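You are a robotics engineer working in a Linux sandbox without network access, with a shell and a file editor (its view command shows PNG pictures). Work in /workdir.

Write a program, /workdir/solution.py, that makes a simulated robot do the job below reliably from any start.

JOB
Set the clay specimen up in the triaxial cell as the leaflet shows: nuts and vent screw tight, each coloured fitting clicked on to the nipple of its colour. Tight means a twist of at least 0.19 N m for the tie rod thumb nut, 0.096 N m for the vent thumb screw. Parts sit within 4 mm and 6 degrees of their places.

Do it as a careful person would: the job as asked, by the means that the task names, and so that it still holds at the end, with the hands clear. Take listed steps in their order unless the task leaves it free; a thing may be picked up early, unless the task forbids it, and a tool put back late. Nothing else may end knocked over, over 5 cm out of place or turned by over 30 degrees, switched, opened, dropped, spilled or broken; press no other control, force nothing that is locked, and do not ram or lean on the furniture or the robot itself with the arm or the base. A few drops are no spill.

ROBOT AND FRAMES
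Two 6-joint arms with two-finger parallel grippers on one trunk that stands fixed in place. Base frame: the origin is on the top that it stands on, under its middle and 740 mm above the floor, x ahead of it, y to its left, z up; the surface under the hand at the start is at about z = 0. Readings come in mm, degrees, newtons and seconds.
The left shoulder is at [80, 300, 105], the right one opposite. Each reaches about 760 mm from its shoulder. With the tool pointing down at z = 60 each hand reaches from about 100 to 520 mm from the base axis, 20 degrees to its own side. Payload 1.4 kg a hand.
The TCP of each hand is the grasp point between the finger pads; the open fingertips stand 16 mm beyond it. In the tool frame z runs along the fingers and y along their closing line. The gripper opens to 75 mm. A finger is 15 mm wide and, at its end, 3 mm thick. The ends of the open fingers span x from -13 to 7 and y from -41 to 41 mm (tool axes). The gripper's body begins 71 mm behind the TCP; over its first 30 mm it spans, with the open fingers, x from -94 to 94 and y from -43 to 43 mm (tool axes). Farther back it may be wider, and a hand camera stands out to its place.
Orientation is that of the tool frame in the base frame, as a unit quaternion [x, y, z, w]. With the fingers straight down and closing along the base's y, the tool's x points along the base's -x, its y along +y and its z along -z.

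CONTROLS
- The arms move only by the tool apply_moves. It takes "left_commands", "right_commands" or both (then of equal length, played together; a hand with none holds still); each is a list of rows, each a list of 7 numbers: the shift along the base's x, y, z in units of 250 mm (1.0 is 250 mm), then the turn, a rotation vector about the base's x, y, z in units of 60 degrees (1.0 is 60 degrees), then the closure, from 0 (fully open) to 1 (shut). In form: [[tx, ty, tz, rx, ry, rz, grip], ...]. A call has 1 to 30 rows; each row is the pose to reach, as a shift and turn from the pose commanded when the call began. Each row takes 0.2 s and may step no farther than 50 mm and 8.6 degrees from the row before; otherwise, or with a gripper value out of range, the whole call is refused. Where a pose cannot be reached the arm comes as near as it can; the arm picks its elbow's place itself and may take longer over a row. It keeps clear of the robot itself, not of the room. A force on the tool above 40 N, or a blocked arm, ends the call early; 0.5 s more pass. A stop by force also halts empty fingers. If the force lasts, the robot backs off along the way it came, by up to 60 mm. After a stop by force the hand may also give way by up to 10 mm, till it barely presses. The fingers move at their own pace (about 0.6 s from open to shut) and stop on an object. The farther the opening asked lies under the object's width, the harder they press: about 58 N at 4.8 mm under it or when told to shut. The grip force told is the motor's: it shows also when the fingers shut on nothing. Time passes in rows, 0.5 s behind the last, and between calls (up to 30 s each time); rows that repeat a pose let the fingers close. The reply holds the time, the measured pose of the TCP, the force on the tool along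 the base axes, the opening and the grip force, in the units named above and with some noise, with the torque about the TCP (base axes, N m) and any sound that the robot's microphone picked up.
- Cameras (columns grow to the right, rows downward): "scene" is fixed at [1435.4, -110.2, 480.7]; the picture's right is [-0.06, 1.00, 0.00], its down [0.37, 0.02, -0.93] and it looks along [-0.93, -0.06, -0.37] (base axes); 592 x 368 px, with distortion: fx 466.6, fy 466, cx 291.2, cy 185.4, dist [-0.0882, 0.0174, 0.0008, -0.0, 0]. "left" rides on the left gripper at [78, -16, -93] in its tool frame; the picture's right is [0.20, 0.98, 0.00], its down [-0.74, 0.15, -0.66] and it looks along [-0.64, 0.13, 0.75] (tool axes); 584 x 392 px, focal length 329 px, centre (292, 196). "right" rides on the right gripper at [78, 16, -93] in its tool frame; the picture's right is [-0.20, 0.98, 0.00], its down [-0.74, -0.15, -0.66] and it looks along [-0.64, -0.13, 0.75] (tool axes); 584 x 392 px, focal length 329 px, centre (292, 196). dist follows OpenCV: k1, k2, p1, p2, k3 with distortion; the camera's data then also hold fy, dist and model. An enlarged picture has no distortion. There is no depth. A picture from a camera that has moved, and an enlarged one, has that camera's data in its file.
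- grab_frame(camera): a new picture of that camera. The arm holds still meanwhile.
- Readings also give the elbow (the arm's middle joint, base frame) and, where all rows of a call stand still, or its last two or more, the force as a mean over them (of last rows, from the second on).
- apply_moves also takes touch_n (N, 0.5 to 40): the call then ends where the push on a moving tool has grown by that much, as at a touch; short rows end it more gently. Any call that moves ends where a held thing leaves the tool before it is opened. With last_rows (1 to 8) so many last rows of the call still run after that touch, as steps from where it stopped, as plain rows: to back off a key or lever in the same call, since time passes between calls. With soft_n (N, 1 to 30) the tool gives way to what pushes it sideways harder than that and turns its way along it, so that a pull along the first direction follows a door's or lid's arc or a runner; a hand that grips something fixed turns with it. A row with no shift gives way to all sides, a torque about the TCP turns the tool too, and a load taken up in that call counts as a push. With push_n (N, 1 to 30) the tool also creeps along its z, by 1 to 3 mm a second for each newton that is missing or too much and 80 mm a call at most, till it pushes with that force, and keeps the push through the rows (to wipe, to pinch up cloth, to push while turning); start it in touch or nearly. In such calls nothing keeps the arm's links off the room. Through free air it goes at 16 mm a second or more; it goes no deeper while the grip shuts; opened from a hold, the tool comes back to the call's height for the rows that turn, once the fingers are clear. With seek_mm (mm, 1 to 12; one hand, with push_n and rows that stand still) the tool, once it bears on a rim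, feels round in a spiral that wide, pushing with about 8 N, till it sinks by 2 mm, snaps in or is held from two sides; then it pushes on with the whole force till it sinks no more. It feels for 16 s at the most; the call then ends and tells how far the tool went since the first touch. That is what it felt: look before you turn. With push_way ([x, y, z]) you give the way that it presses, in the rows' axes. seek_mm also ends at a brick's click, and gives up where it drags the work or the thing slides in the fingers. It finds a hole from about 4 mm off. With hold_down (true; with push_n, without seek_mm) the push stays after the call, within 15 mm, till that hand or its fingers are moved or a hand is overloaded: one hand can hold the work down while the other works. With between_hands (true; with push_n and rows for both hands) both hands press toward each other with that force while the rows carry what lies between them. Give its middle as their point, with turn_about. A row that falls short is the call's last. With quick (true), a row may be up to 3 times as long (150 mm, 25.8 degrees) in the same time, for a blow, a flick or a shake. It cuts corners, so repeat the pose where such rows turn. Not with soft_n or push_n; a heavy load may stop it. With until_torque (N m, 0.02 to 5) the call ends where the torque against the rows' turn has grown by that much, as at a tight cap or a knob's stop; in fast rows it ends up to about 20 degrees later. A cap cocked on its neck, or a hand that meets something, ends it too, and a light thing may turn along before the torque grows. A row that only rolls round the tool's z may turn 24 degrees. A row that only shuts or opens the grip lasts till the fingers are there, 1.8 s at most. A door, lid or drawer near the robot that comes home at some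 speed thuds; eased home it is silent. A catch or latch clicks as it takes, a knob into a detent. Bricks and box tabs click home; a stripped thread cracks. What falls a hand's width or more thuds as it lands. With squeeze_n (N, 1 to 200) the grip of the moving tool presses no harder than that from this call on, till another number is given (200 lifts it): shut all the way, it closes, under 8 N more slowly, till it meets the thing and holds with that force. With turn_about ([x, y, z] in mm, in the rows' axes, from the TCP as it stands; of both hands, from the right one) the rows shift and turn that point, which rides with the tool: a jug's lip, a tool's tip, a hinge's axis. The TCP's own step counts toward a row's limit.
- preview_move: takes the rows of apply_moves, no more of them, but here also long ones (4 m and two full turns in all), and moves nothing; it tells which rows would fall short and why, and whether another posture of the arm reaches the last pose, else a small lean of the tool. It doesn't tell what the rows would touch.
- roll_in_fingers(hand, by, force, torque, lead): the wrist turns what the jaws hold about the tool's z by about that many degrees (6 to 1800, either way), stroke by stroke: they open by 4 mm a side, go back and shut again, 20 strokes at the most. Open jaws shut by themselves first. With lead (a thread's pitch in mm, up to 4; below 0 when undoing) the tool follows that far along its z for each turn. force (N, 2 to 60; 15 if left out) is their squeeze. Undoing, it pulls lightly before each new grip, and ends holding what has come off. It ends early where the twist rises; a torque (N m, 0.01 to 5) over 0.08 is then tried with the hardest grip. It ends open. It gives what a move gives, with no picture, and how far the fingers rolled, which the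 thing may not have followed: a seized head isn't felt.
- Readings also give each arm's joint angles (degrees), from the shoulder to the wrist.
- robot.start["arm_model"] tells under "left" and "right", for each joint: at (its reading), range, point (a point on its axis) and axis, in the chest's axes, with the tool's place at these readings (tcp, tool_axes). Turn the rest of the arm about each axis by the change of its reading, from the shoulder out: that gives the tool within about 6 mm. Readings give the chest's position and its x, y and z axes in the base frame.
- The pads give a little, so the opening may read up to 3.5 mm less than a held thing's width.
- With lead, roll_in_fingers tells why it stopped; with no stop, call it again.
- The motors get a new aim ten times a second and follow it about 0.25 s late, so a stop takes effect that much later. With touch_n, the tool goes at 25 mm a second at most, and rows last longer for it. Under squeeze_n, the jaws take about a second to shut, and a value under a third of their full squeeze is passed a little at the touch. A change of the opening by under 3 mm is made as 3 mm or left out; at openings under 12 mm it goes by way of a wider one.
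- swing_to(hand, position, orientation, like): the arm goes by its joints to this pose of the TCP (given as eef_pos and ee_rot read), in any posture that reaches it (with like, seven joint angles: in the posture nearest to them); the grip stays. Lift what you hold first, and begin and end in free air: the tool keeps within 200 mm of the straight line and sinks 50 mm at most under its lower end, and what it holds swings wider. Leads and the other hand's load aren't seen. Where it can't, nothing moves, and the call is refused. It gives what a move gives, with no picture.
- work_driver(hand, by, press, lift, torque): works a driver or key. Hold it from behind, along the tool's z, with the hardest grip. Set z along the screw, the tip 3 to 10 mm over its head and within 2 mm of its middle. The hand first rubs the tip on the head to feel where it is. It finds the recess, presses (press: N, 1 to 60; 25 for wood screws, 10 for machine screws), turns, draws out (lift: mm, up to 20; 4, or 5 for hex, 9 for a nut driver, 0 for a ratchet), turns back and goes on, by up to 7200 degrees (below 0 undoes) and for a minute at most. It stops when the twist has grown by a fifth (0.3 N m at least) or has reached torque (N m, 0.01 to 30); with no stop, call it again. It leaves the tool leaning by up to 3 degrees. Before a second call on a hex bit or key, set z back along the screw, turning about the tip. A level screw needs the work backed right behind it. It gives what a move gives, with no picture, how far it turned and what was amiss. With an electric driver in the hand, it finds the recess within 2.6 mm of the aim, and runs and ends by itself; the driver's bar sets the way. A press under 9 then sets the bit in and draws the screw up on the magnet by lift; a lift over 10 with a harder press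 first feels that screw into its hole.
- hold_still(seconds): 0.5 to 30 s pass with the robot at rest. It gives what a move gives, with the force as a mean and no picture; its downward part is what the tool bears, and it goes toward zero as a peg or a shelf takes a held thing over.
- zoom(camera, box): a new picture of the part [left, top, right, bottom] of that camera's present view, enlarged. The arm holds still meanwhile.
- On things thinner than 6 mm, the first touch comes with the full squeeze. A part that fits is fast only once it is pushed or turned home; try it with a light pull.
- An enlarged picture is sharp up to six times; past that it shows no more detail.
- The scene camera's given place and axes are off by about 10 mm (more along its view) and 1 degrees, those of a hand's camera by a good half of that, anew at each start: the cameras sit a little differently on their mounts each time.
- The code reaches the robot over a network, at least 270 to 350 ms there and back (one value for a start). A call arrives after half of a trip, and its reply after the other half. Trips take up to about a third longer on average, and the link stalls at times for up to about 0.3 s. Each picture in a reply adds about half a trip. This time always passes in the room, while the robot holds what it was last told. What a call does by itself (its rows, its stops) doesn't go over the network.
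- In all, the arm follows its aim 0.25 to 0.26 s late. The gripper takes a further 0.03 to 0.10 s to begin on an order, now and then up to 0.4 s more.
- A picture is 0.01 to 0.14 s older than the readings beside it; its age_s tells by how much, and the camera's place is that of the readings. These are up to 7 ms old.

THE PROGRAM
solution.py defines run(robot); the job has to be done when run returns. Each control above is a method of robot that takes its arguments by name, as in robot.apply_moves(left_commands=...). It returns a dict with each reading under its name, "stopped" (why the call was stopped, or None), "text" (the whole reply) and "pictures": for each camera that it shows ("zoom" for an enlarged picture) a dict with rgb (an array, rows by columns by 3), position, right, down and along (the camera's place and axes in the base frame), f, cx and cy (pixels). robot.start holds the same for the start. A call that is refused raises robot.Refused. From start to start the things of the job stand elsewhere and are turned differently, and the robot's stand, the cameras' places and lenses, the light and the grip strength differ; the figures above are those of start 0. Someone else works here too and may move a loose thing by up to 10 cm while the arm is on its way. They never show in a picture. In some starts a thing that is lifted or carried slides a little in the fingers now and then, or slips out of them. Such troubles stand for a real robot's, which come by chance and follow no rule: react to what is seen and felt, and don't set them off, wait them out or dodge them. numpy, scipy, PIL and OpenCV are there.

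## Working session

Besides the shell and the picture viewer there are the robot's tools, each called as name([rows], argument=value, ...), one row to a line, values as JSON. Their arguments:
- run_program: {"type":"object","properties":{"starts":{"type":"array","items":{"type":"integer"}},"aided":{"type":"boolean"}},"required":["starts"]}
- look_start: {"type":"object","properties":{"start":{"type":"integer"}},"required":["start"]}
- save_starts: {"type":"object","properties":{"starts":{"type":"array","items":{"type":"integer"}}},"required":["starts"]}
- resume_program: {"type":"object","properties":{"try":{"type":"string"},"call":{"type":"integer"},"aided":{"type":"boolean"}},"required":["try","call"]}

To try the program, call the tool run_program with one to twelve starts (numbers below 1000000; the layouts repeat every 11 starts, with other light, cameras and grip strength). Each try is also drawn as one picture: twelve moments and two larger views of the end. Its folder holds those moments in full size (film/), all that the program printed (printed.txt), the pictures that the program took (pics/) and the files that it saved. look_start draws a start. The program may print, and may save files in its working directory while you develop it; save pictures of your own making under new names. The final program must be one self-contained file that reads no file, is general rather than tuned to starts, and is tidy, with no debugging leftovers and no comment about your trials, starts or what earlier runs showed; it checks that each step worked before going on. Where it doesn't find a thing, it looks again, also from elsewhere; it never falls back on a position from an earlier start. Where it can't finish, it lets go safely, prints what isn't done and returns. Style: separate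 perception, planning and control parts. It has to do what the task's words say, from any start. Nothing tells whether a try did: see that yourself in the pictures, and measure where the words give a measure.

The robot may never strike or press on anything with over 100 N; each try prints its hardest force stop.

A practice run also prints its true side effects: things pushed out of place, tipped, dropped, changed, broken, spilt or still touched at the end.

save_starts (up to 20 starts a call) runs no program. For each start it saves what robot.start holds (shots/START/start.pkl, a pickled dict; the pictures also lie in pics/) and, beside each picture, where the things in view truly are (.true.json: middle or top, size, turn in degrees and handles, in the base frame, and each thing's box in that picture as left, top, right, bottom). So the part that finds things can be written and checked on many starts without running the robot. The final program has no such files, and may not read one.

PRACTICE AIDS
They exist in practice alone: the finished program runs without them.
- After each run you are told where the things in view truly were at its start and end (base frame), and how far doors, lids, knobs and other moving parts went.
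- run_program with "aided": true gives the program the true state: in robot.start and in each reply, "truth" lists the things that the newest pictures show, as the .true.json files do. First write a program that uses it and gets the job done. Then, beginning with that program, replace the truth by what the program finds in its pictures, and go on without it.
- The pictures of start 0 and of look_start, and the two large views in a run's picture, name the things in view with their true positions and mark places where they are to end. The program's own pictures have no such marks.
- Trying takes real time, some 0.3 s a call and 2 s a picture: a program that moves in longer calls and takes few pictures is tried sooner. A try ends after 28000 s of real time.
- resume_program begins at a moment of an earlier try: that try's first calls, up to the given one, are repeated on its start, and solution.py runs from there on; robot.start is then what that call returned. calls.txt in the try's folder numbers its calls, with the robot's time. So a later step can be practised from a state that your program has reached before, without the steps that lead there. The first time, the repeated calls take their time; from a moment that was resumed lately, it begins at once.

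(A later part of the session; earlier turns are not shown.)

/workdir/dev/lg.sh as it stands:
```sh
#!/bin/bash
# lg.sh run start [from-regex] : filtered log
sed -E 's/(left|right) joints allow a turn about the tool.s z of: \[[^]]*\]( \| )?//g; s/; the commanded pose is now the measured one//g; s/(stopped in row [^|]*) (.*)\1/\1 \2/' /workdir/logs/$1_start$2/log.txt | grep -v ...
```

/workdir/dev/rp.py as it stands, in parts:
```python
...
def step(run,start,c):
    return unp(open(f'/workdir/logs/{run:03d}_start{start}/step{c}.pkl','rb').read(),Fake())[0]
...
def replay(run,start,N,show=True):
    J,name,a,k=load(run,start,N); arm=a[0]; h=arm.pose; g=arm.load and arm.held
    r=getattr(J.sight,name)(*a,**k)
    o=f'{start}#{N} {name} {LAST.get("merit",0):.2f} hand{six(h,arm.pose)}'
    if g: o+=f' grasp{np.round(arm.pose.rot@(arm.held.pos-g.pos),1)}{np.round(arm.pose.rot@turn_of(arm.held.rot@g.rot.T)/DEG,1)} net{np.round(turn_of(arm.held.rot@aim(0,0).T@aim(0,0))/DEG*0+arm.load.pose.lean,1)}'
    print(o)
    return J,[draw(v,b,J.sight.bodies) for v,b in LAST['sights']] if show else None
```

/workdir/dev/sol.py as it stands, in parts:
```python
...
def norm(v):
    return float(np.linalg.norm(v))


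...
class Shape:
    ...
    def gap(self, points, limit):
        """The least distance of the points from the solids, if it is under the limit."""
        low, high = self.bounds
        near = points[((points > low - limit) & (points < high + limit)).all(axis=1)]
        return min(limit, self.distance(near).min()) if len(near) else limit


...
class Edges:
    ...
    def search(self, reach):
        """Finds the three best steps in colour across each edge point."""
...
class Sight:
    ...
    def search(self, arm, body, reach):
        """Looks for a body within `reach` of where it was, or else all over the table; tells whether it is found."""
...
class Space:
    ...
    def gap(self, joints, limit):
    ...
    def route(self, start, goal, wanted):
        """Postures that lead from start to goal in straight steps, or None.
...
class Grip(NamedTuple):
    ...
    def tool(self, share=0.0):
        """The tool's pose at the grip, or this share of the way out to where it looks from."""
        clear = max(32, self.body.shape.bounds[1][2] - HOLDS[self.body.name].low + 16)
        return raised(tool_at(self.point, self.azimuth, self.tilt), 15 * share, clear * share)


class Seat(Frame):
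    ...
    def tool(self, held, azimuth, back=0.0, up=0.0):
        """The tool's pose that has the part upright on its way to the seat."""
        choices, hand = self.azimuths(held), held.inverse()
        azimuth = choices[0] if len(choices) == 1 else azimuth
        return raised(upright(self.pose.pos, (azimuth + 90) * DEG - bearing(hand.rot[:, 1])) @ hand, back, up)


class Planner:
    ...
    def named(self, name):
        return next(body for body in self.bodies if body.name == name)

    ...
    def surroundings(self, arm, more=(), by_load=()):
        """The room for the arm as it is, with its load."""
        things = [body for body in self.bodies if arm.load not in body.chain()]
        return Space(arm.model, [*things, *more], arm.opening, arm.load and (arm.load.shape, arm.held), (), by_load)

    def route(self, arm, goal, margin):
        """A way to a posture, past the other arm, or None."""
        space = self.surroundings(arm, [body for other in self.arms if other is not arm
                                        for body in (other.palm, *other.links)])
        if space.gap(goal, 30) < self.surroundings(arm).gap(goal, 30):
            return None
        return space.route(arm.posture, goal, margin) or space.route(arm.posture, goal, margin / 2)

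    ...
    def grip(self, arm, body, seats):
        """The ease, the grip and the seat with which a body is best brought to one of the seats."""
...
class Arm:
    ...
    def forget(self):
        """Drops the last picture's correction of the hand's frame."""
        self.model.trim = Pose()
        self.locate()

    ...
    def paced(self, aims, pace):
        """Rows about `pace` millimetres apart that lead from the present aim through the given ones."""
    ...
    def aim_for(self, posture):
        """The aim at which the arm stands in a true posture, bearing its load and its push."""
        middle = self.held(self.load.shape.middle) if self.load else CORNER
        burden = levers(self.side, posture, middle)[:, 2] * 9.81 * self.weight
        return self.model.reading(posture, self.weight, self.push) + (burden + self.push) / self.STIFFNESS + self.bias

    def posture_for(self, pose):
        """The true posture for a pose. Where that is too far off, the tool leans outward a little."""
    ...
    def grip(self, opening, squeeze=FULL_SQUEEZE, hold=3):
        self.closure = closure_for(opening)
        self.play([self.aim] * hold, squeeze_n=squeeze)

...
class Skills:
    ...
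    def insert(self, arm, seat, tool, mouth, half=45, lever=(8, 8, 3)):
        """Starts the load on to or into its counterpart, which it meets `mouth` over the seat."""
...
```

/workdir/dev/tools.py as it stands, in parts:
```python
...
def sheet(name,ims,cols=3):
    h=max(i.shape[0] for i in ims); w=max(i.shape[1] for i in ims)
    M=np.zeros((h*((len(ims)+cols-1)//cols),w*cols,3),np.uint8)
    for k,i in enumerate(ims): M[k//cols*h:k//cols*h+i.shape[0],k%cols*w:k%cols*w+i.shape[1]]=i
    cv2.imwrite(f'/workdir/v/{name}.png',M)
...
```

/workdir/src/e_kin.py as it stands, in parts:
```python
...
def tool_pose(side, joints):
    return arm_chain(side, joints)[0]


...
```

```bash
cd /workdir && for s in 337 339; do W=240 dev/lg.sh 063 $s set_chamber set_head | grep -v "^  at"; done; grep -B6 -A8 'out of reach' logs/063_start334/log.txt | cut -c1-420 | head -30; for s in 330 331 332 334 335 336 337 338 339; do grep -E "look#.* (False|True \[0\.[56])" logs/063_start$s/log.txt | cut -c1-170 | sed "s/^/$s/"; done
```

```text
## set_chamber() try0 t760 c519 real865
  look#51 c524 True [0.67] 1s hand[-13.2   2.4 -17.6][ 1.9  1.1 -4. ] chamber[ 0.9 -4.8 -0.5]0E[-0.5  0.3 -0.5]
  settle 0.2 0.0,-0.1,-0.2
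  shut 0.0 miss[ 0.5  0.3 -0.2] F39.1
  close_on chamber az54 t59 False
  search#52 c545 True [0.9] 3s chamber[ 1.1 -0.5  0.5]-30E[ 0.7 -0.2  0. ]
  look#53 c550 True [0.81] 1s hand[ 3.3 -1.  -1. ][-0.1  0.2 -1.1] chamber[-0.9  0.3 -0.2]-0E[-0.3  0.  -0.2]
  settle 1.2 1.7,-0.8,-1.3 0.4,-0.0,-1.3 0.4,-0.0,-1.3 0.3,0.1,-1.2
  shut 7.1 miss[-0.7  2.9  0.2] F50.0
  close_on chamber az54 t59 True
  in_hand#54 c557  [] 0s grasp[0. 0. 0.][0. 0. 0.]
  place_hand#55 c562  [0.86] 0s hand[ 0.4 -0.7 -1.2][-0.2  0.3  0.2]
  settle 2.0 0.5,-0.8,-1.8
  look#56 c567 True [0.92] 1s hand[-0.7 -0.4  1.1][-0.1 -0.3  0. ] grasp[-0.4  0.2  0.6][ 0.2 -1.8  1.4]E[-2.5  0.2 -0.1]
  settle 1.4 -0.2,2.5,-1.4 -0.1,2.6,0.2 -1.0,0.6,-0.7
  look#57 c597 True [0.94] 1s hand[ 1.2 -0.6  0.2][-0.1  0.5  0.2] grasp[ 0.2 -0.6 -0.3][-0.2 -0.1  0. ]E[-2.8  0.1 -0. ]
  insert -1.1,0.2,-1.8 -1.3,-0.2,-1.2 -1.2,-0.1,-0.6 -0.0,-0.8,0.2 0.5,-1.2,0.0 0.6,-1.3,0.4 0.8,-1.0,-0.4 0.4,-0.8,0.6 -0.5,-0.7,-1.2 -0.0,-0.1,0.4 -0.1,-0.0,-0.1 0.1,0.8,0.6 0.2,0.7,0.2 0.7,0.9,-0.1 0.0,0.5,0.4 -0.6,0.1,0.7 -0.9,-0.0,-0.1
  press 6 miss[ 0.1 -0.9  1.8] F[1.1 1.8 7.1] tilt57/57 
  press 0 miss[-1.2 -0.5 -0.1] F[-0.2  0.8  1.3] tilt57/57 
  released chamber at [ 371.3 -112.3   22. ] off[-1.4 -0.6 -0. ] t882
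  look#58 c615 True [0.92] 1s hand[-1.4  0.4 -0.4][ 0.1  0.1 -0.1] chamber[-1.6  0.4 -0.1]0E[-2.7  1.  -0.1]
## set_head() try0 t885 c615 real976
## set_chamber() try0 t786 c512 real772
  look#51 c517 True [0.71] 1s hand[ -5.6   6.3 -13.6][0.7 0.6 0.5] chamber[-2.1 -6.  -0.1]0E[ 0.  -1.5 -0.1]
  settle 0.8 -0.1,0.8,0.4 0.6,0.2,0.5
  shut 0.0 miss[ 0.6  0.4 -0.1] F42.0
  close_on chamber az54 t55 False
  search#52 c539 True [0.91] 3s chamber[-0.9  1.2  0.1]-54E[-0.9 -0.3  0. ]
  look#53 c544 True [0.78] 1s hand[ 2.3 -2.2  0.1][-0.1  0.2  0.6] chamber[-0.2 -0.1 -0.1]0E[-1.1 -0.4 -0.1]
  settle 2.2 1.0 0.8,-0.5,-0.1 -1.1,-0.3,-1.2 -1.1,0.0,-1.4 -0.9,0.2,-2.0
  shut 7.2 miss[-1.   0.6 -1.8] F53.6
  close_on chamber az54 t55 True
  in_hand#54 c552  [] 0s grasp[0. 0. 0.][0. 0. 0.]
  place_hand#55 c557  [0.8] 0s hand[-2.  -2.2 -1.4][-0.  -0.   0.2]
  settle 1.4 
  look#56 c561 True [0.95] 1s hand[-4.3 -1.8  0.8][0.4 0.  0.1] grasp[ 1.6 -0.5  1. ][-0.1 -1.   0.4]E[-3.7 -0.8  0.6]
  settle 0.3 -0.7,1.9,-2.0 -0.6,1.8,-0.2 0.2,0.0,-0.3
  look#57 c591 True [0.9] 1s hand[1.1 0.9 0.4][-0.6 -0.1 -0.2] grasp[-1.7 -1.1 -0.4][-0.4 -0.3  0.8]E[-3.4  0.3  1. ]
  insert -1.5,-1.1,-2.3 0.7,-0.9,-0.5 0.0,-1.3,-0.8 -0.4,-1.2,-0.4 -0.9,-1.5,0.2 0.0,-0.5,-0.2 -0.1,-0.1,-0.1 0.3,-0.0,-0.5 -0.0,-0.1,0.6 0.1,0.1,0.2 0.5,0.3,-0.7 0.5,0.2,-0.4 -0.8,-0.4,-0.7 0.5,0.1,0.3 -0.2,-0.2,0.8 0.2,0.0,1.2 0.5,0.2,0.5
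  press 6 miss[ 1.3 -0.5  2.5] F[-0.9  1.5  5.6] tilt54/53 
  press 0 miss[ 0.4 -1.2  0.1] F[-0.3  0.4 -1.6] tilt54/53 
  released chamber at [ 393.4 -121.8   22. ] off[ 0.2 -0.6  0. ] t914
  look#58 c610 True [0.92] 1s hand[ 2.1  0.4 -0.9][0.6 0.6 0.4] chamber[-0.8  0.8  0.1]0E[-4.3 -0.2  0. ]
## set_head() try0 t917 c610 real895
  press 2 miss[ 1.1 -0.3  1.6] F[ 0.5 -1.1  0.7] tilt44/44 -0.1,-0.1,-0.2 0.5,-0.6,1.3 0.8,-0.5,1.8 0.5,-1.0,1.6 0.8,-0.6,2.8
  press 0 miss[ 0.8 -0.5  0.5] F[0.3 0.4 2.2] tilt44/44 
  released disc at [ 414.8 -119.    38. ] off[ 1.  -0.2 -0. ] t527
  left 1.7,0.3,-1.7 -0.5,0.5,-2.3 0.4,0.4,-1.4 1.1,0.8,1.0 0.7,0.5,0.6 1.2,0.7,0.6 -0.3,-0.1,0.7 -0.1,0.4,0.7
  look#30 c338 True [0.98] 1s hand[-0.4 -0.7 -0.4][-0.1  0.2  0. ] disc[-0.2 -0.1 -0.3]-0E[-5.4  0.9 -0.3]
## pile('specimen', 46.0) try0 t540 c338 real626
  call340 t553 right hand out of reach, approached as far as the arm can: row 19 (row 19: the arm can't take that pose from this posture; short by 32.0 mm and 4.0 degrees)
  !!! a pose was out of reach pile>install>put_on_pile>bring>fetch>close_on>go>travel>follow>play 
## pile('specimen', 46.0) try1 t555 c341 real642
  at r[345.8 130.  107.7] miss[-0.5  2.6  1.1] c344 w56.4 
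  look#31 c347 True [0.94] 1s hand[ 2.3 -1.  -1.9][-0.2 -0.2 -0.5] specimen[-0.  -1.1 -0.2]0E[-3.5  0.8 -0.2]
  settle 0.5 0.3,0.0,0.5
  shut 37.7 miss[ 0.2 -0.4 -0.8] F5.3
  close_on specimen az54 t55 True
  in_hand#32 c352  [0.95] 0s grasp[ 1.   0.6 -0.3][-0.2 -0.5  0. ]
  at r[ 318.3 -122.3  118.8] miss[-0.7 -1.1 -1.6] c353 w37.7 
330  look#49 c535 True [0.63] 1s hand[-2.7 -0.6 -0.8][ 0.2 -0.3 -0.2] rest[-0.1  0.6 -0.8]1
330  look#51 c553 True [0.63] 1s hand[-3.6 -0.1 -2.3][-0.7 -1.1 -0. ] chamber[-1.4 -4.7  0.1]-0E[ 1.7 -1.2  0.1]
330  look#81 c829 False [0.17] 2s hand[0. 0. 0.][0. 0. 0.] nut[0. 0. 0.]0E[-34.7 -17.1   0. ]
332  look#56 c614 True [0.66] 1s hand[ 0.4 -0.6  0.1][ 0.1 -0.2 -0. ] grasp[-2.2 -0.7 -0.6][0.8 0.1 1. ]E[ 1.5  4.4 -0.3]
334  look#24 c281 True [0.69] 2s hand[-5.2  5.2  1.1][-0.3  0.5  0. ] rest[ 0.5 -0.4  0. ]-0
334  look#25 c286 True [0.68] 1s hand[-2.4  5.4  1. ][ 0.2 -0.2 -0. ] disc[ 1.3 -0.6  0.4]0E[-7.2  6.4  0.4]
334  look#51 c532 True [0.57] 1s hand[ 4.8  6.3 -1.9][-0.7  0.2 -0.4] chamber[ 2.  -7.7 -0.3]-0E[-0.4  0.1 -0.3]
334  look#92 c882 False [0.25] 2s hand[0. 0. 0.][0. 0. 0.] nut[0. 0. 0.]0E[ 56.1 -18.4   0. ]
335  look#5 c70 True [0.66] 1s hand[-1.3 -0.1  0.7][ 0.2 -0.2 -0.1] grasp[-0.2  0.1 -0. ][0.4 0.3 0. ]E[-4.6 -1.6  0.2]
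336  look#25 c286 True [0.69] 1s hand[-0.8  0.4  0. ][ 0.4  0.5 -0.2] disc[ 0.4 -0.3  0.7]-0E[-3.6  0.1  0.7]
337  look#51 c524 True [0.67] 1s hand[-13.2   2.4 -17.6][ 1.9  1.1 -4. ] chamber[ 0.9 -4.8 -0.5]0E[-0.5  0.3 -0.5]
```

```bash
cd /workdir && cat > /tmp/a.py <<'E'
import sys,glob,re; sys.path.insert(0,'/workdir/dev')
from rp import *
np.set_printoptions(precision=1,suppress=True,linewidth=250)
J=step(63,334,338); a=J.right; b=J.plan.named('specimen')
seat = J.seat((0, 0, 46), way=((0, -2), (0, 12), (50, 20), (105, 22)), gate=210)
e,g,_=J.plan.grip(a,b,[seat]); a.opening=56; a.forget()
goal=a.posture_for(g.tool(1)); r=J.plan.route(a,goal,16); print(e,g.azimuth,g.tilt,np.array(r))
aims=a.paced([a.aim_for(p) for p in r],36)
for q in aims: print(q,tool_pose('right',q).pos)
J=step(63,334,341); print(J.right.joints,J.right.aim)
E
timeout 300 python3 /tmp/a.py; cat src/e_kin.py | head -60
```

```text
0.7708958553367079 54.0 55 [[ 46.2 -12.8 133.8  25.9 118.5  36. ]
 [ 49.5  -3.7 107.   32.8  97.7  13.1]
 [ 52.6   0.2  89.8  -2.1  94.6  -9.8]
 [ 56.5  19.2 102.8   3.8  91.7   1.8]]
[ 47.5 -13.4 129.1  26.2 114.3  30.8] [311.8 -96.  101.4]
[ 48.2 -11.6 123.9  27.4 110.3  26.2] [315.7 -73.5 120.1]
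[ 48.8  -9.8 118.8  28.6 106.3  21.8] [318.4 -52.  139.1]
[ 49.4  -8.1 113.7  29.7 102.3  17.4] [320.2 -31.5 158.3]
[ 50.   -6.4 108.8  30.9  98.4  13. ] [320.9 -12.1 177.8]
[ 50.4  -5.5 105.8  28.1  97.1   9.7] [329.8   5.7 200.1]
[ 50.8  -5.  103.7  23.7  96.7   6.8] [341.2  21.9 225.3]
[ 51.1  -4.6 101.5  19.4  96.4   3.9] [351.   36.6 252.2]
[51.5 -4.1 99.4 15.  96.   1. ] [359.2  49.7 280.7]
[51.9 -3.6 97.3 10.7 95.6 -2. ] [365.8  61.  310.6]
[52.3 -3.1 95.2  6.3 95.3 -4.9] [370.6  70.3 341.6]
[52.6 -2.6 93.   2.  94.9 -7.8] [373.7  77.6 373.5]
[ 53.   -2.1  90.9  -2.4  94.6 -10.7] [375.   82.6 406.1]
[ 53.4  -0.6  91.1  -3.6  94.2 -10.9] [376.7  92.3 396.9]
[53.9  1.5 92.6 -3.  93.9 -9.6] [378.2 104.2 363.3]
[54.3  3.6 94.1 -2.3 93.5 -8.2] [378.1 114.2 329. ]
[54.7  5.8 95.6 -1.7 93.2 -6.8] [376.5 122.4 294.3]
[55.2  8.  97.2 -1.  92.8 -5.4] [373.3 128.7 259.3]
[55.6 10.2 98.7 -0.4 92.4 -4. ] [368.6 132.9 224.2]
[ 56.1  12.4 100.3   0.3  92.1  -2.6] [362.4 135.1 189.1]
[ 56.5  14.7 101.9   0.9  91.7  -1.2] [354.8 135.1 154.2]
[ 57.   17.  103.5   1.6  91.3   0.3] [345.7 133.  119.8]
[ 65.9 -48.3  96.3 -15.  125.1 -24.9] [ 65.8 -48.3  96.3 -15.  125.1 -24.9]


# =====================================================================================
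# The arms' kinematics (joint angles in degrees, without the unused third reading)
# =====================================================================================
SIDE_SIGN = {'left': -1, 'right': 1}
JOINT_LOW = np.array([-148.0, -88, 2, -88, 2, -118])
JOINT_HIGH = np.array([173.0, 118, 175, 88, 178, 118])
POINTING_DOWN = np.diag([-1.0, 1, -1])
UPPER_ARM, FOREARM, WRIST_DROP = 264.0, np.array([245.0, 0, 60]), 74.0
WRIST_TO_TCP = np.array([-44.0, 0, -166.25])


def arm_root(side):
    return np.array([60.0, -300.0 * SIDE_SIGN[side], 105.0])


def arm_chain(side, joints):
    """The tool's pose, and a point on and the direction of each joint's axis."""
    sign, q = SIDE_SIGN[side], np.asarray(joints) * DEG
    r1 = rot_z(sign * q[0])
    r2 = r1 @ rot_y(q[1])
    r3 = r2 @ rot_y(q[2] - np.pi / 2)
    r4 = r3 @ rot_y(q[3] - np.pi / 2)
    r5 = r4 @ rot_x(-sign * (q[4] - np.pi / 2))
    r6 = r5 @ rot_z(-sign * q[5])
    shoulder = arm_root(side) + 20 * r1[:, 0]
    elbow = shoulder + UPPER_ARM * r2[:, 2]
    bend = elbow + r3 @ FOREARM
    wrist = bend - WRIST_DROP * r4[:, 2]
    points = np.array([arm_root(side), shoulder, elbow, bend, wrist, wrist])
    axes = np.array([sign * UP, r1[:, 1], r1[:, 1], r1[:, 1], -sign * r4[:, 0], -sign * r5[:, 2]])
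    return Pose(r6 @ POINTING_DOWN, wrist + r6 @ WRIST_TO_TCP), points, axes


def tool_pose(side, joints):
    return arm_chain(side, joints)[0]


def levers(side, joints, point=(0, 0, 0)):
    """For each joint, its torque per newton at a point of the tool's frame and per newton metre."""
    tool, points, axes = arm_chain(side, joints)
    return np.c_[np.cross(axes, tool(point) - points) / 1000, axes]


def tool_slopes(side, joints, point=(0, 0, 0)):
    """How a point of the tool's frame shifts and the tool turns for a degree of each joint."""
    return levers(side, joints, point).T * np.repeat((1000, 1), 3)[:, None] * DEG


def solve_joints(side, pose):
    """The joint angles, elbow up, for a pose of the tool; None where it is too far."""
    sign, r6 = SIDE_SIGN[side], pose.rot @ POINTING_DOWN
    wrist = pose.pos - r6 @ WRIST_TO_TCP - arm_root(side)
    swing = bearing(wrist)
    rest = rot_z(-swing) @ r6
    pitch = np.arctan2(rest[0, 2], rest[2, 2])
    out = np.hypot(wrist[0], wrist[1]) - 20 + WRIST_DROP * np.sin(pitch)
    up = wrist[2] + WRIST_DROP * np.cos(pitch)
    fore = norm(FOREARM)
```

```bash
cd /workdir && sed -n 338,343p runs/063_start334/calls.txt | cut -c1-300; cat > /tmp/a.py <<'E'
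import sys,glob,re; sys.path.insert(0,'/workdir/dev')
from rp import *
np.set_printoptions(precision=1,suppress=True,linewidth=250)
print(tool_pose('right',np.array([ 65.9,-48.3,96.3,-15.,125.1,-24.9])).pos)
for op in (55.6,55.8,56.2,56.4,56.6):
  J=step(63,334,338); a=J.right; b=J.plan.named('specimen')
  seat = J.seat((0, 0, 46), way=((0, -2), (0, 12), (50, 20), (105, 22)), gate=210)
  e,g,_=J.plan.grip(a,b,[seat]); a.opening=op; a.forget()
  goal=a.posture_for(g.tool(1)); r=J.plan.route(a,goal,16); print(np.array(r),J.plan.surroundings(a).gap(a.posture,30),J.plan.surroundings(a).gap(goal,30))
E
timeout 300 python3 /tmp/a.py
```

```text
338 540.4 s zoom
339 542.7 s apply_moves
340 553.2 s apply_moves
341 555.0 s hold_still
342 556.4 s apply_moves
343 557.6 s swing_to
[ 204.7 -247.7  634.6]
[[ 46.2 -12.8 133.8  25.9 118.5  36. ]
 [ 49.5  -3.7 107.   32.8  97.7  13.1]
 [ 52.6   0.2  89.8  -2.1  94.6  -9.8]
 [ 56.5  19.2 102.8   3.8  91.7   1.8]] 21.73801414140094 12.22172655690685
[[ 46.2 -12.8 133.8  25.9 118.5  36. ]
 [ 49.5  -3.7 107.   32.8  97.7  13.1]
 [ 52.6   0.2  89.8  -2.1  94.6  -9.8]
 [ 56.5  19.2 102.8   3.8  91.7   1.8]] 21.73801414140094 12.221726556906821
[[ 46.2 -12.8 133.8  25.9 118.5  36. ]
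 [ 49.5  -3.7 107.   32.8  97.7  13.1]
 [ 52.6   0.2  89.8  -2.1  94.6  -9.8]
 [ 56.5  19.2 102.8   3.8  91.7   1.8]] 21.73801414140094 12.22172655690685
[[ 46.2 -12.8 133.8  25.9 118.5  36. ]
 [ 49.5  -3.7 107.   32.8  97.7  13.1]
 [ 52.6   0.2  89.8  -2.1  94.6  -9.8]
 [ 56.5  19.2 102.8   3.8  91.7   1.8]] 21.73801414140094 12.22172655690685
[[ 46.2 -12.8 133.8  25.9 118.5  36. ]
 [ 49.5  -3.7 107.   32.8  97.7  13.1]
 [ 52.6   0.2  89.8  -2.1  94.6  -9.8]
 [ 56.5  19.2 102.8   3.8  91.7   1.8]] 21.738014141400967 12.22172655690685
```

```bash
cd /workdir && for s in 330 332 334 335 336 337 338 339; do echo == $s; W=300 dev/lg.sh 063 $s 'pile_disc.38' 'return_rest' | grep -A4 -B1 "press 2" | grep -E "press 2|released|look" | sed -E 's/F\[.*tilt//; s/look.*\] (disc|specimen|pad)/\1/; s/ at \[.*\] off/ off/; s/ t[0-9]+$//' | tr '\n' ' ' | sed 's/press 2/\npress 2/g' | tr -s ' '; echo; done
```

```text
== 330
 
press 2 miss[0.4 0.2 0.5] 43/43 0.7,0.3,1.5 0.8,0.1,1.6 0.5,-0.1,1.9 0.3,-0.0,2.5 0.3,-0.2,2.4 released disc off[0.1 0. 0. ] disc[-0.7 0.2 -0.3]0E[-3.6 -2.3 -0.4] 
press 2 miss[1.6 0.4 0.6] 46/46 -1.2,-0.7,-1.6 -1.2,-0.6,-0.1 -0.0,0.2,1.8 0.4,0.4,2.2 0.2,0.3,2.0 released specimen off[1.5 0.7 0. ] specimen[ 0.1 -0.1 0.1]-0E[-2.8 -2.2 0.1] 
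press 2 miss[1.6 0.5 2.6] 48/47 0.9,0.7,1.4 0.3,0.3,-0.6 0.3,0.3,1.1 0.4,0.4,2.1 1.1,0.5,3.7 released disc off[1.5 0.1 0. ] disc[ 1.1 0.6 -0.2]0E[-1.8 -1.7 -0.2] 
press 2 miss[-0.3 0.4 0.3] 43/43 -0.4,-0.1,2.1 -0.1,0.1,2.0 -0.1,0.1,2.6 -0.1,0.1,3.0 -0.2,0.0,3.3 released pad off[1.6 1.5 0. ] pad[-0.9 -0.5 -0.1]-0E[-3.4 -2.2 -0.1] 
== 332
 
press 2 miss[ 0.3 -0.4 3.5] 42/41 -0.1,-0.5,0.4 -0.1,-0.6,0.3 -0.1,-0.3,1.9 -0.1,-0.3,3.3 -0.1,-0.1,4.6 released disc off[0.8 0.4 0. ] disc[-1.5 -0.9 -0.2]0E[-3.9 -1.6 -0.2] 
press 2 miss[1.1 0.5 0.4] 42/42 -0.0,0.1,0.6 -1.1,-0.8,0.4 -0.5,-0.3,1.5 0.6,0.8,0.2 0.5,0.7,1.7 released specimen off[0.9 0.5 0. ] specimen[ 0.6 -0.2 -0.1]0E[-2.8 -0.9 -0.1] 
press 2 miss[1.2 0.8 0.6] 48/48 -0.1,0.1,0.7 -0.0,0.1,0.6 0.5,-0.2,0.2 0.1,0.2,0.6 0.7,0.7,1.9 released disc off[-0.3 -0.2 0. ] disc[ 0.9 -0. -0.5]-0E[-3. -0.7 -0.6] 
press 2 miss[-0.1 -0. -0.2] 44/44 -0.8,-0.1,1.3 -0.4,-0.2,1.2 -0.5,-0.5,1.3 -0.2,-0.3,1.8 -0.5,-0.6,1.8 released pad off[-0.1 0.5 0. ] pad[ 0.8 -1.1 -0.8]-0E[-3.4 -0.9 -0.8] 
== 334
 
press 2 miss[ 1.1 -0.3 1.6] 44/44 -0.1,-0.1,-0.2 0.5,-0.6,1.3 0.8,-0.5,1.8 0.5,-1.0,1.6 0.8,-0.6,2.8 released disc off[ 1. -0.2 -0. ] disc[-0.2 -0.1 -0.3]-0E[-5.4 0.9 -0.3] 
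press 2 miss[0.8 0.3 1.1] 56/56 -0.3,-0.2,0.8 0.5,0.2,1.1 -0.2,-0.4,0.5 0.0,-0.0,1.0 0.6,0.3,2.3 released specimen off[0.4 0.2 0. ] specimen[-0.2 -0.7 0. ]-0E[-4.7 0.9 0. ] 
press 2 miss[1.4 0.3 2.1] 48/48 0.5,-0.4,0.1 0.5,-0.5,1.0 0.5,-0.4,1.8 0.7,-0.2,1.8 0.7,-0.3,3.4 released disc off[ 0.3 -0.2 -0. ] disc[ 0.1 -0.2 0. ]0E[-4.9 1.3 0. ] 
press 2 miss[0.2 0.2 0.4] 43/43 -0.1,0.5,0.8 0.1,0.6,0.4 -0.1,-0.2,0.3 0.2,0.0,1.5 0.9,0.5,2.2 released pad off[-0. 0.4 -0. ] pad[ 0.5 -0.5 -0.2]0E[-3.9 1.6 -0.2] 
== 335
 
press 2 miss[-0.1 -0.6 0.3] 38/38 1.2,-0.6,1.9 0.6,-0.9,1.0 0.5,-0.8,0.9 0.2,-0.9,1.1 0.2,-0.5,1.4 released disc off[-0.1 -0.5 0. ] disc[ 0.1 -0.2 -0.3]0E[-4.9 -0.7 -0.3] 
press 2 miss[0.9 0.8 1.4] 44/43 -0.3,0.5,0.8 -0.3,0.5,0.6 -0.6,0.3,0.8 -0.4,0.4,1.2 0.7,1.1,3.1 released specimen off[1.2 1.1 0. ] specimen[ 0. -0.3 0.4]-0E[-4.5 -1.1 0.4] 
press 2 miss[1.4 0.3 2.7] 46/45 -0.8,0.2,1.8 -0.8,0.2,0.7 0.4,1.0,1.7 1.0,1.2,2.6 1.5,0.5,4.1 released disc off[0.2 0.1 0. ] disc[0.7 1. 0.1]0E[-3.8 -0.4 0.1] 
press 2 miss[0.4 0.2 0.2] 44/44 -0.2,0.1,0.5 -0.6,0.1,-0.1 -0.4,0.2,0.4 0.3,0.6,1.3 0.1,0.5,1.5 released pad off[ 0.1 -0.4 0. ] pad[-0.1 0.3 -0.2]-0E[-3.6 -0.6 -0.2] 
== 336
 
press 2 miss[0.4 0.1 1.8] 42/42 0.2,0.1,0.8 0.7,0.4,1.4 0.1,-0.0,1.0 -0.1,-0.2,1.5 -0.0,-0.1,3.0 released disc off[ 0. -0.1 -0. ] disc[-0.5 -0.3 -0.2]0E[-2.2 -1. -0.2] 
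press 2 miss[ 0.4 -0.1 1.2] 44/44 2.0,1.2,1.5 0.7,0.3,1.3 0.6,0.2,1.9 0.1,-0.2,1.9 -0.0,-0.4,2.5 released specimen off[0.7 0. 0. ] specimen[ 0.5 -1.1 0.2]-0E[-1.6 -0.3 0.2] 
press 2 miss[1.2 0.1 0.9] 49/49 -0.6,-0.1,1.9 -0.1,0.2,0.5 -0.2,0.2,0.4 -0.4,0.0,1.5 1.0,0.3,1.9 released disc off[ 1. 0.2 -0. ] disc[-0.3 0.1 0.6]-0E[-2.1 -0.1 0.5] 
press 2 miss[-0.3 0. 1. ] 50/50 0.1,0.0,1.4 -0.8,-0.8,-0.0 0.0,-0.1,1.7 -0.4,0.2,2.2 -0.5,0.1,2.3 released pad off[-0.2 0.1 -0. ] pad[-0.7 0.2 0.2]-0E[-2.5 -0.3 0.2] 
== 337
 
press 2 miss[0.1 0.4 2.9] 38/38 -1.1,-0.5,0.4 -0.8,-0.3,0.8 -0.3,0.3,1.0 -0.3,0.4,2.2 -0.2,0.5,3.8 released disc off[-0.1 0.2 -0. ] disc[-0.1 -0.5 -0.3]0E[-3.4 0.8 -0.3] 
press 2 miss[-0.3 -0.4 0.7] 42/42 0.8,-0.9,1.2 0.8,0.4,2.7 0.4,-0.2,2.3 -0.2,-0.7,1.5 -0.4,-0.7,1.9 released specimen off[ 0. 0.6 -0. ] specimen[-0.2 -1.1 0.1]-0E[-1.2 0.5 0.1] 
press 2 miss[ 0.9 -0.9 1.4] 48/48 -0.8,0.1,0.3 0.3,0.3,0.0 0.4,0.4,0.6 0.8,0.2,1.1 1.2,-0.5,2.6 released disc off[ 0.3 -0.8 0. ] disc[ 0.7 -0.4 0.5]-0E[ 0.1 -0.5 0.5] 
press 2 miss[0.7 0.8 0.7] 44/44 -0.4,-0.6,0.8 -0.5,-0.8,1.0 0.3,0.8,1.3 0.2,0.6,0.7 0.4,0.9,1.9 released pad off[0.9 0.7 0. ] pad[-0.6 -0. 0.2]0E[-1. 0.5 0.2] 
== 338
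 
press 2 miss[ 1.2 -0.3 1. ] 49/49 -0.3,-0.6,-0.8 -0.6,-0.9,-0.0 0.1,-0.4,0.5 0.4,0.1,1.1 0.7,-0.2,2.3 released disc off[1.8 0.4 0. ] disc[ 0.2 0. -0.1]0E[-3. -0.8 -0.2] 
press 2 miss[ 1.1 -0.3 1.8] 59/58 -0.3,-0.9,-0.2 0.2,-0.6,1.4 0.3,-0.4,2.7 0.5,-0.2,2.8 0.2,-0.4,3.5 released specimen off[ 0.9 -0.3 -0. ] specimen[-0.2 0.2 0.2]-0E[-3.6 -0.3 0.2] 
press 2 miss[2.8 0.8 2.9] 49/48 0.4,-1.0,0.1 0.3,-0.8,0.3 0.7,-0.5,1.7 1.0,-0.3,3.1 2.4,0.7,4.3 released disc off[ 1.5 -0.5 -0. ] disc[-0. -1. 0.3]-0E[-4.1 -0.1 0.3] 
press 2 miss[ 0. -0. 0.2] 43/43 0.0,0.0,0.4 -0.1,-0.1,1.2 0.1,0.0,2.0 -0.2,-0.1,2.0 -0.8,0.1,1.5 released pad off[ 1.1 0.3 -0. ] pad[-0.6 -1.4 -0.2]-0E[-4.3 -0.9 -0.2] 
== 339
 
press 2 miss[0.7 0. 0.5] 43/43 -0.1,0.6,1.0 0.1,0.3,1.0 -0.6,0.1,0.3 -0.1,-0.5,0.6 0.2,-0.1,1.6 released disc off[0.7 0.3 0. ] disc[ 0.6 -1.1 -0.1]0E[-2.9 -0.3 -0.1] 
press 2 miss[1.2 0.4 1.3] 48/47 -0.3,0.4,-0.0 -0.1,0.4,0.4 0.0,0.5,1.1 0.0,0.5,1.2 0.7,0.3,2.4 released specimen off[0.5 0.8 0. ] specimen[-0.2 -0.7 0.3]-0E[-2.8 0.5 0.3] 
press 2 miss[2.2 0.9 2.3] 48/47 -1.1,-0.3,-0.4 -0.2,0.3,1.0 -0.1,0.3,1.2 0.9,-0.1,2.1 2.0,1.0,3.4 released disc off[1.5 1.1 0. ] disc[-0.1 -2. 0.3]0E[-2.7 0.6 0.3] 
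press 2 miss[ 0.5 -0.1 1. ] 44/44 0.1,-0.3,1.2 -0.1,-0.4,0.7 0.1,-0.4,0.3 -0.1,-0.2,1.0 0.8,0.6,2.5 released pad off[-0.3 -0.7 0. ] pad[ 0.3 -0.2 0.2]0E[-3.4 0.5 0.2] 
```

```bash
cd /workdir && cat > /tmp/a.py <<'E'
import sys,glob,re,numpy as np
for f in sorted(glob.glob(f'/workdir/logs/063_start33*/log.txt')):
    st='';o=[]
    for l in open(f):
        if l.startswith('##'): st=l.split()[1][:14]
        m=re.search(r'(look|place_hand)#(\d+).* hand\[([^]]*)\]\[([^]]*)\]',l)
        if m:
            a,b=(np.array(m[k].split(),float) for k in(3,4))
            if np.linalg.norm(a)>8 or np.linalg.norm(b)>1.8 or abs(a[2])>4: o.append(f'{st}#{m[2]}{a}{np.linalg.norm(b):.1f}')
    print(f.split('/')[-2],' '.join(o))
E
python3 /tmp/a.py; cat > /tmp/b.py <<'E'
import sys; sys.path.insert(0,'/workdir/dev')
from rp import *
ims=[]
for s,n in((337,51),(339,51),(334,51),(330,51)):
    J,i=replay(63,s,n); ims+=i
sheet('a',ims,4)
E
timeout 300 python3 /tmp/b.py
```

```text
063_start330 start_nut(2,)#108[ 7.1 -3.8 -0.7]0.6 start_vent()#124[ 7.8 -2.7 -0.5]1.2
063_start331 
063_start332 set_washer(2,)#76[ 8.3 -3.9 -1.1]0.7 start_nut(2,)#104[ 8.  -5.6 -0.2]0.5 start_vent()#120[ 7.2 -4.7 -0.8]1.2
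063_start333 
063_start334 set_chamber()#51[ 4.8  6.3 -1.9]0.8 set_chamber()#53[-2.7 -0.3 -4.4]1.4
063_start335 
063_start336 
063_start337 set_chamber()#51[-13.2   2.4 -17.6]4.6 start_nut(2,)#107[ 6.9 -4.7 -0. ]0.2
063_start338 
063_start339 set_chamber()#51[ -5.6   6.3 -13.6]1.0
337#51 look 0.67 hand[-13.2   2.4 -17.6][ 1.9  1.1 -4. ]
339#51 look 0.71 hand[ -5.6   6.3 -13.6][0.7 0.6 0.5]
334#51 look 0.57 hand[ 4.8  6.3 -1.9][-0.7  0.2 -0.4]
330#51 look 0.63 hand[-3.6 -0.1 -2.3][-0.7 -1.1 -0. ]
```

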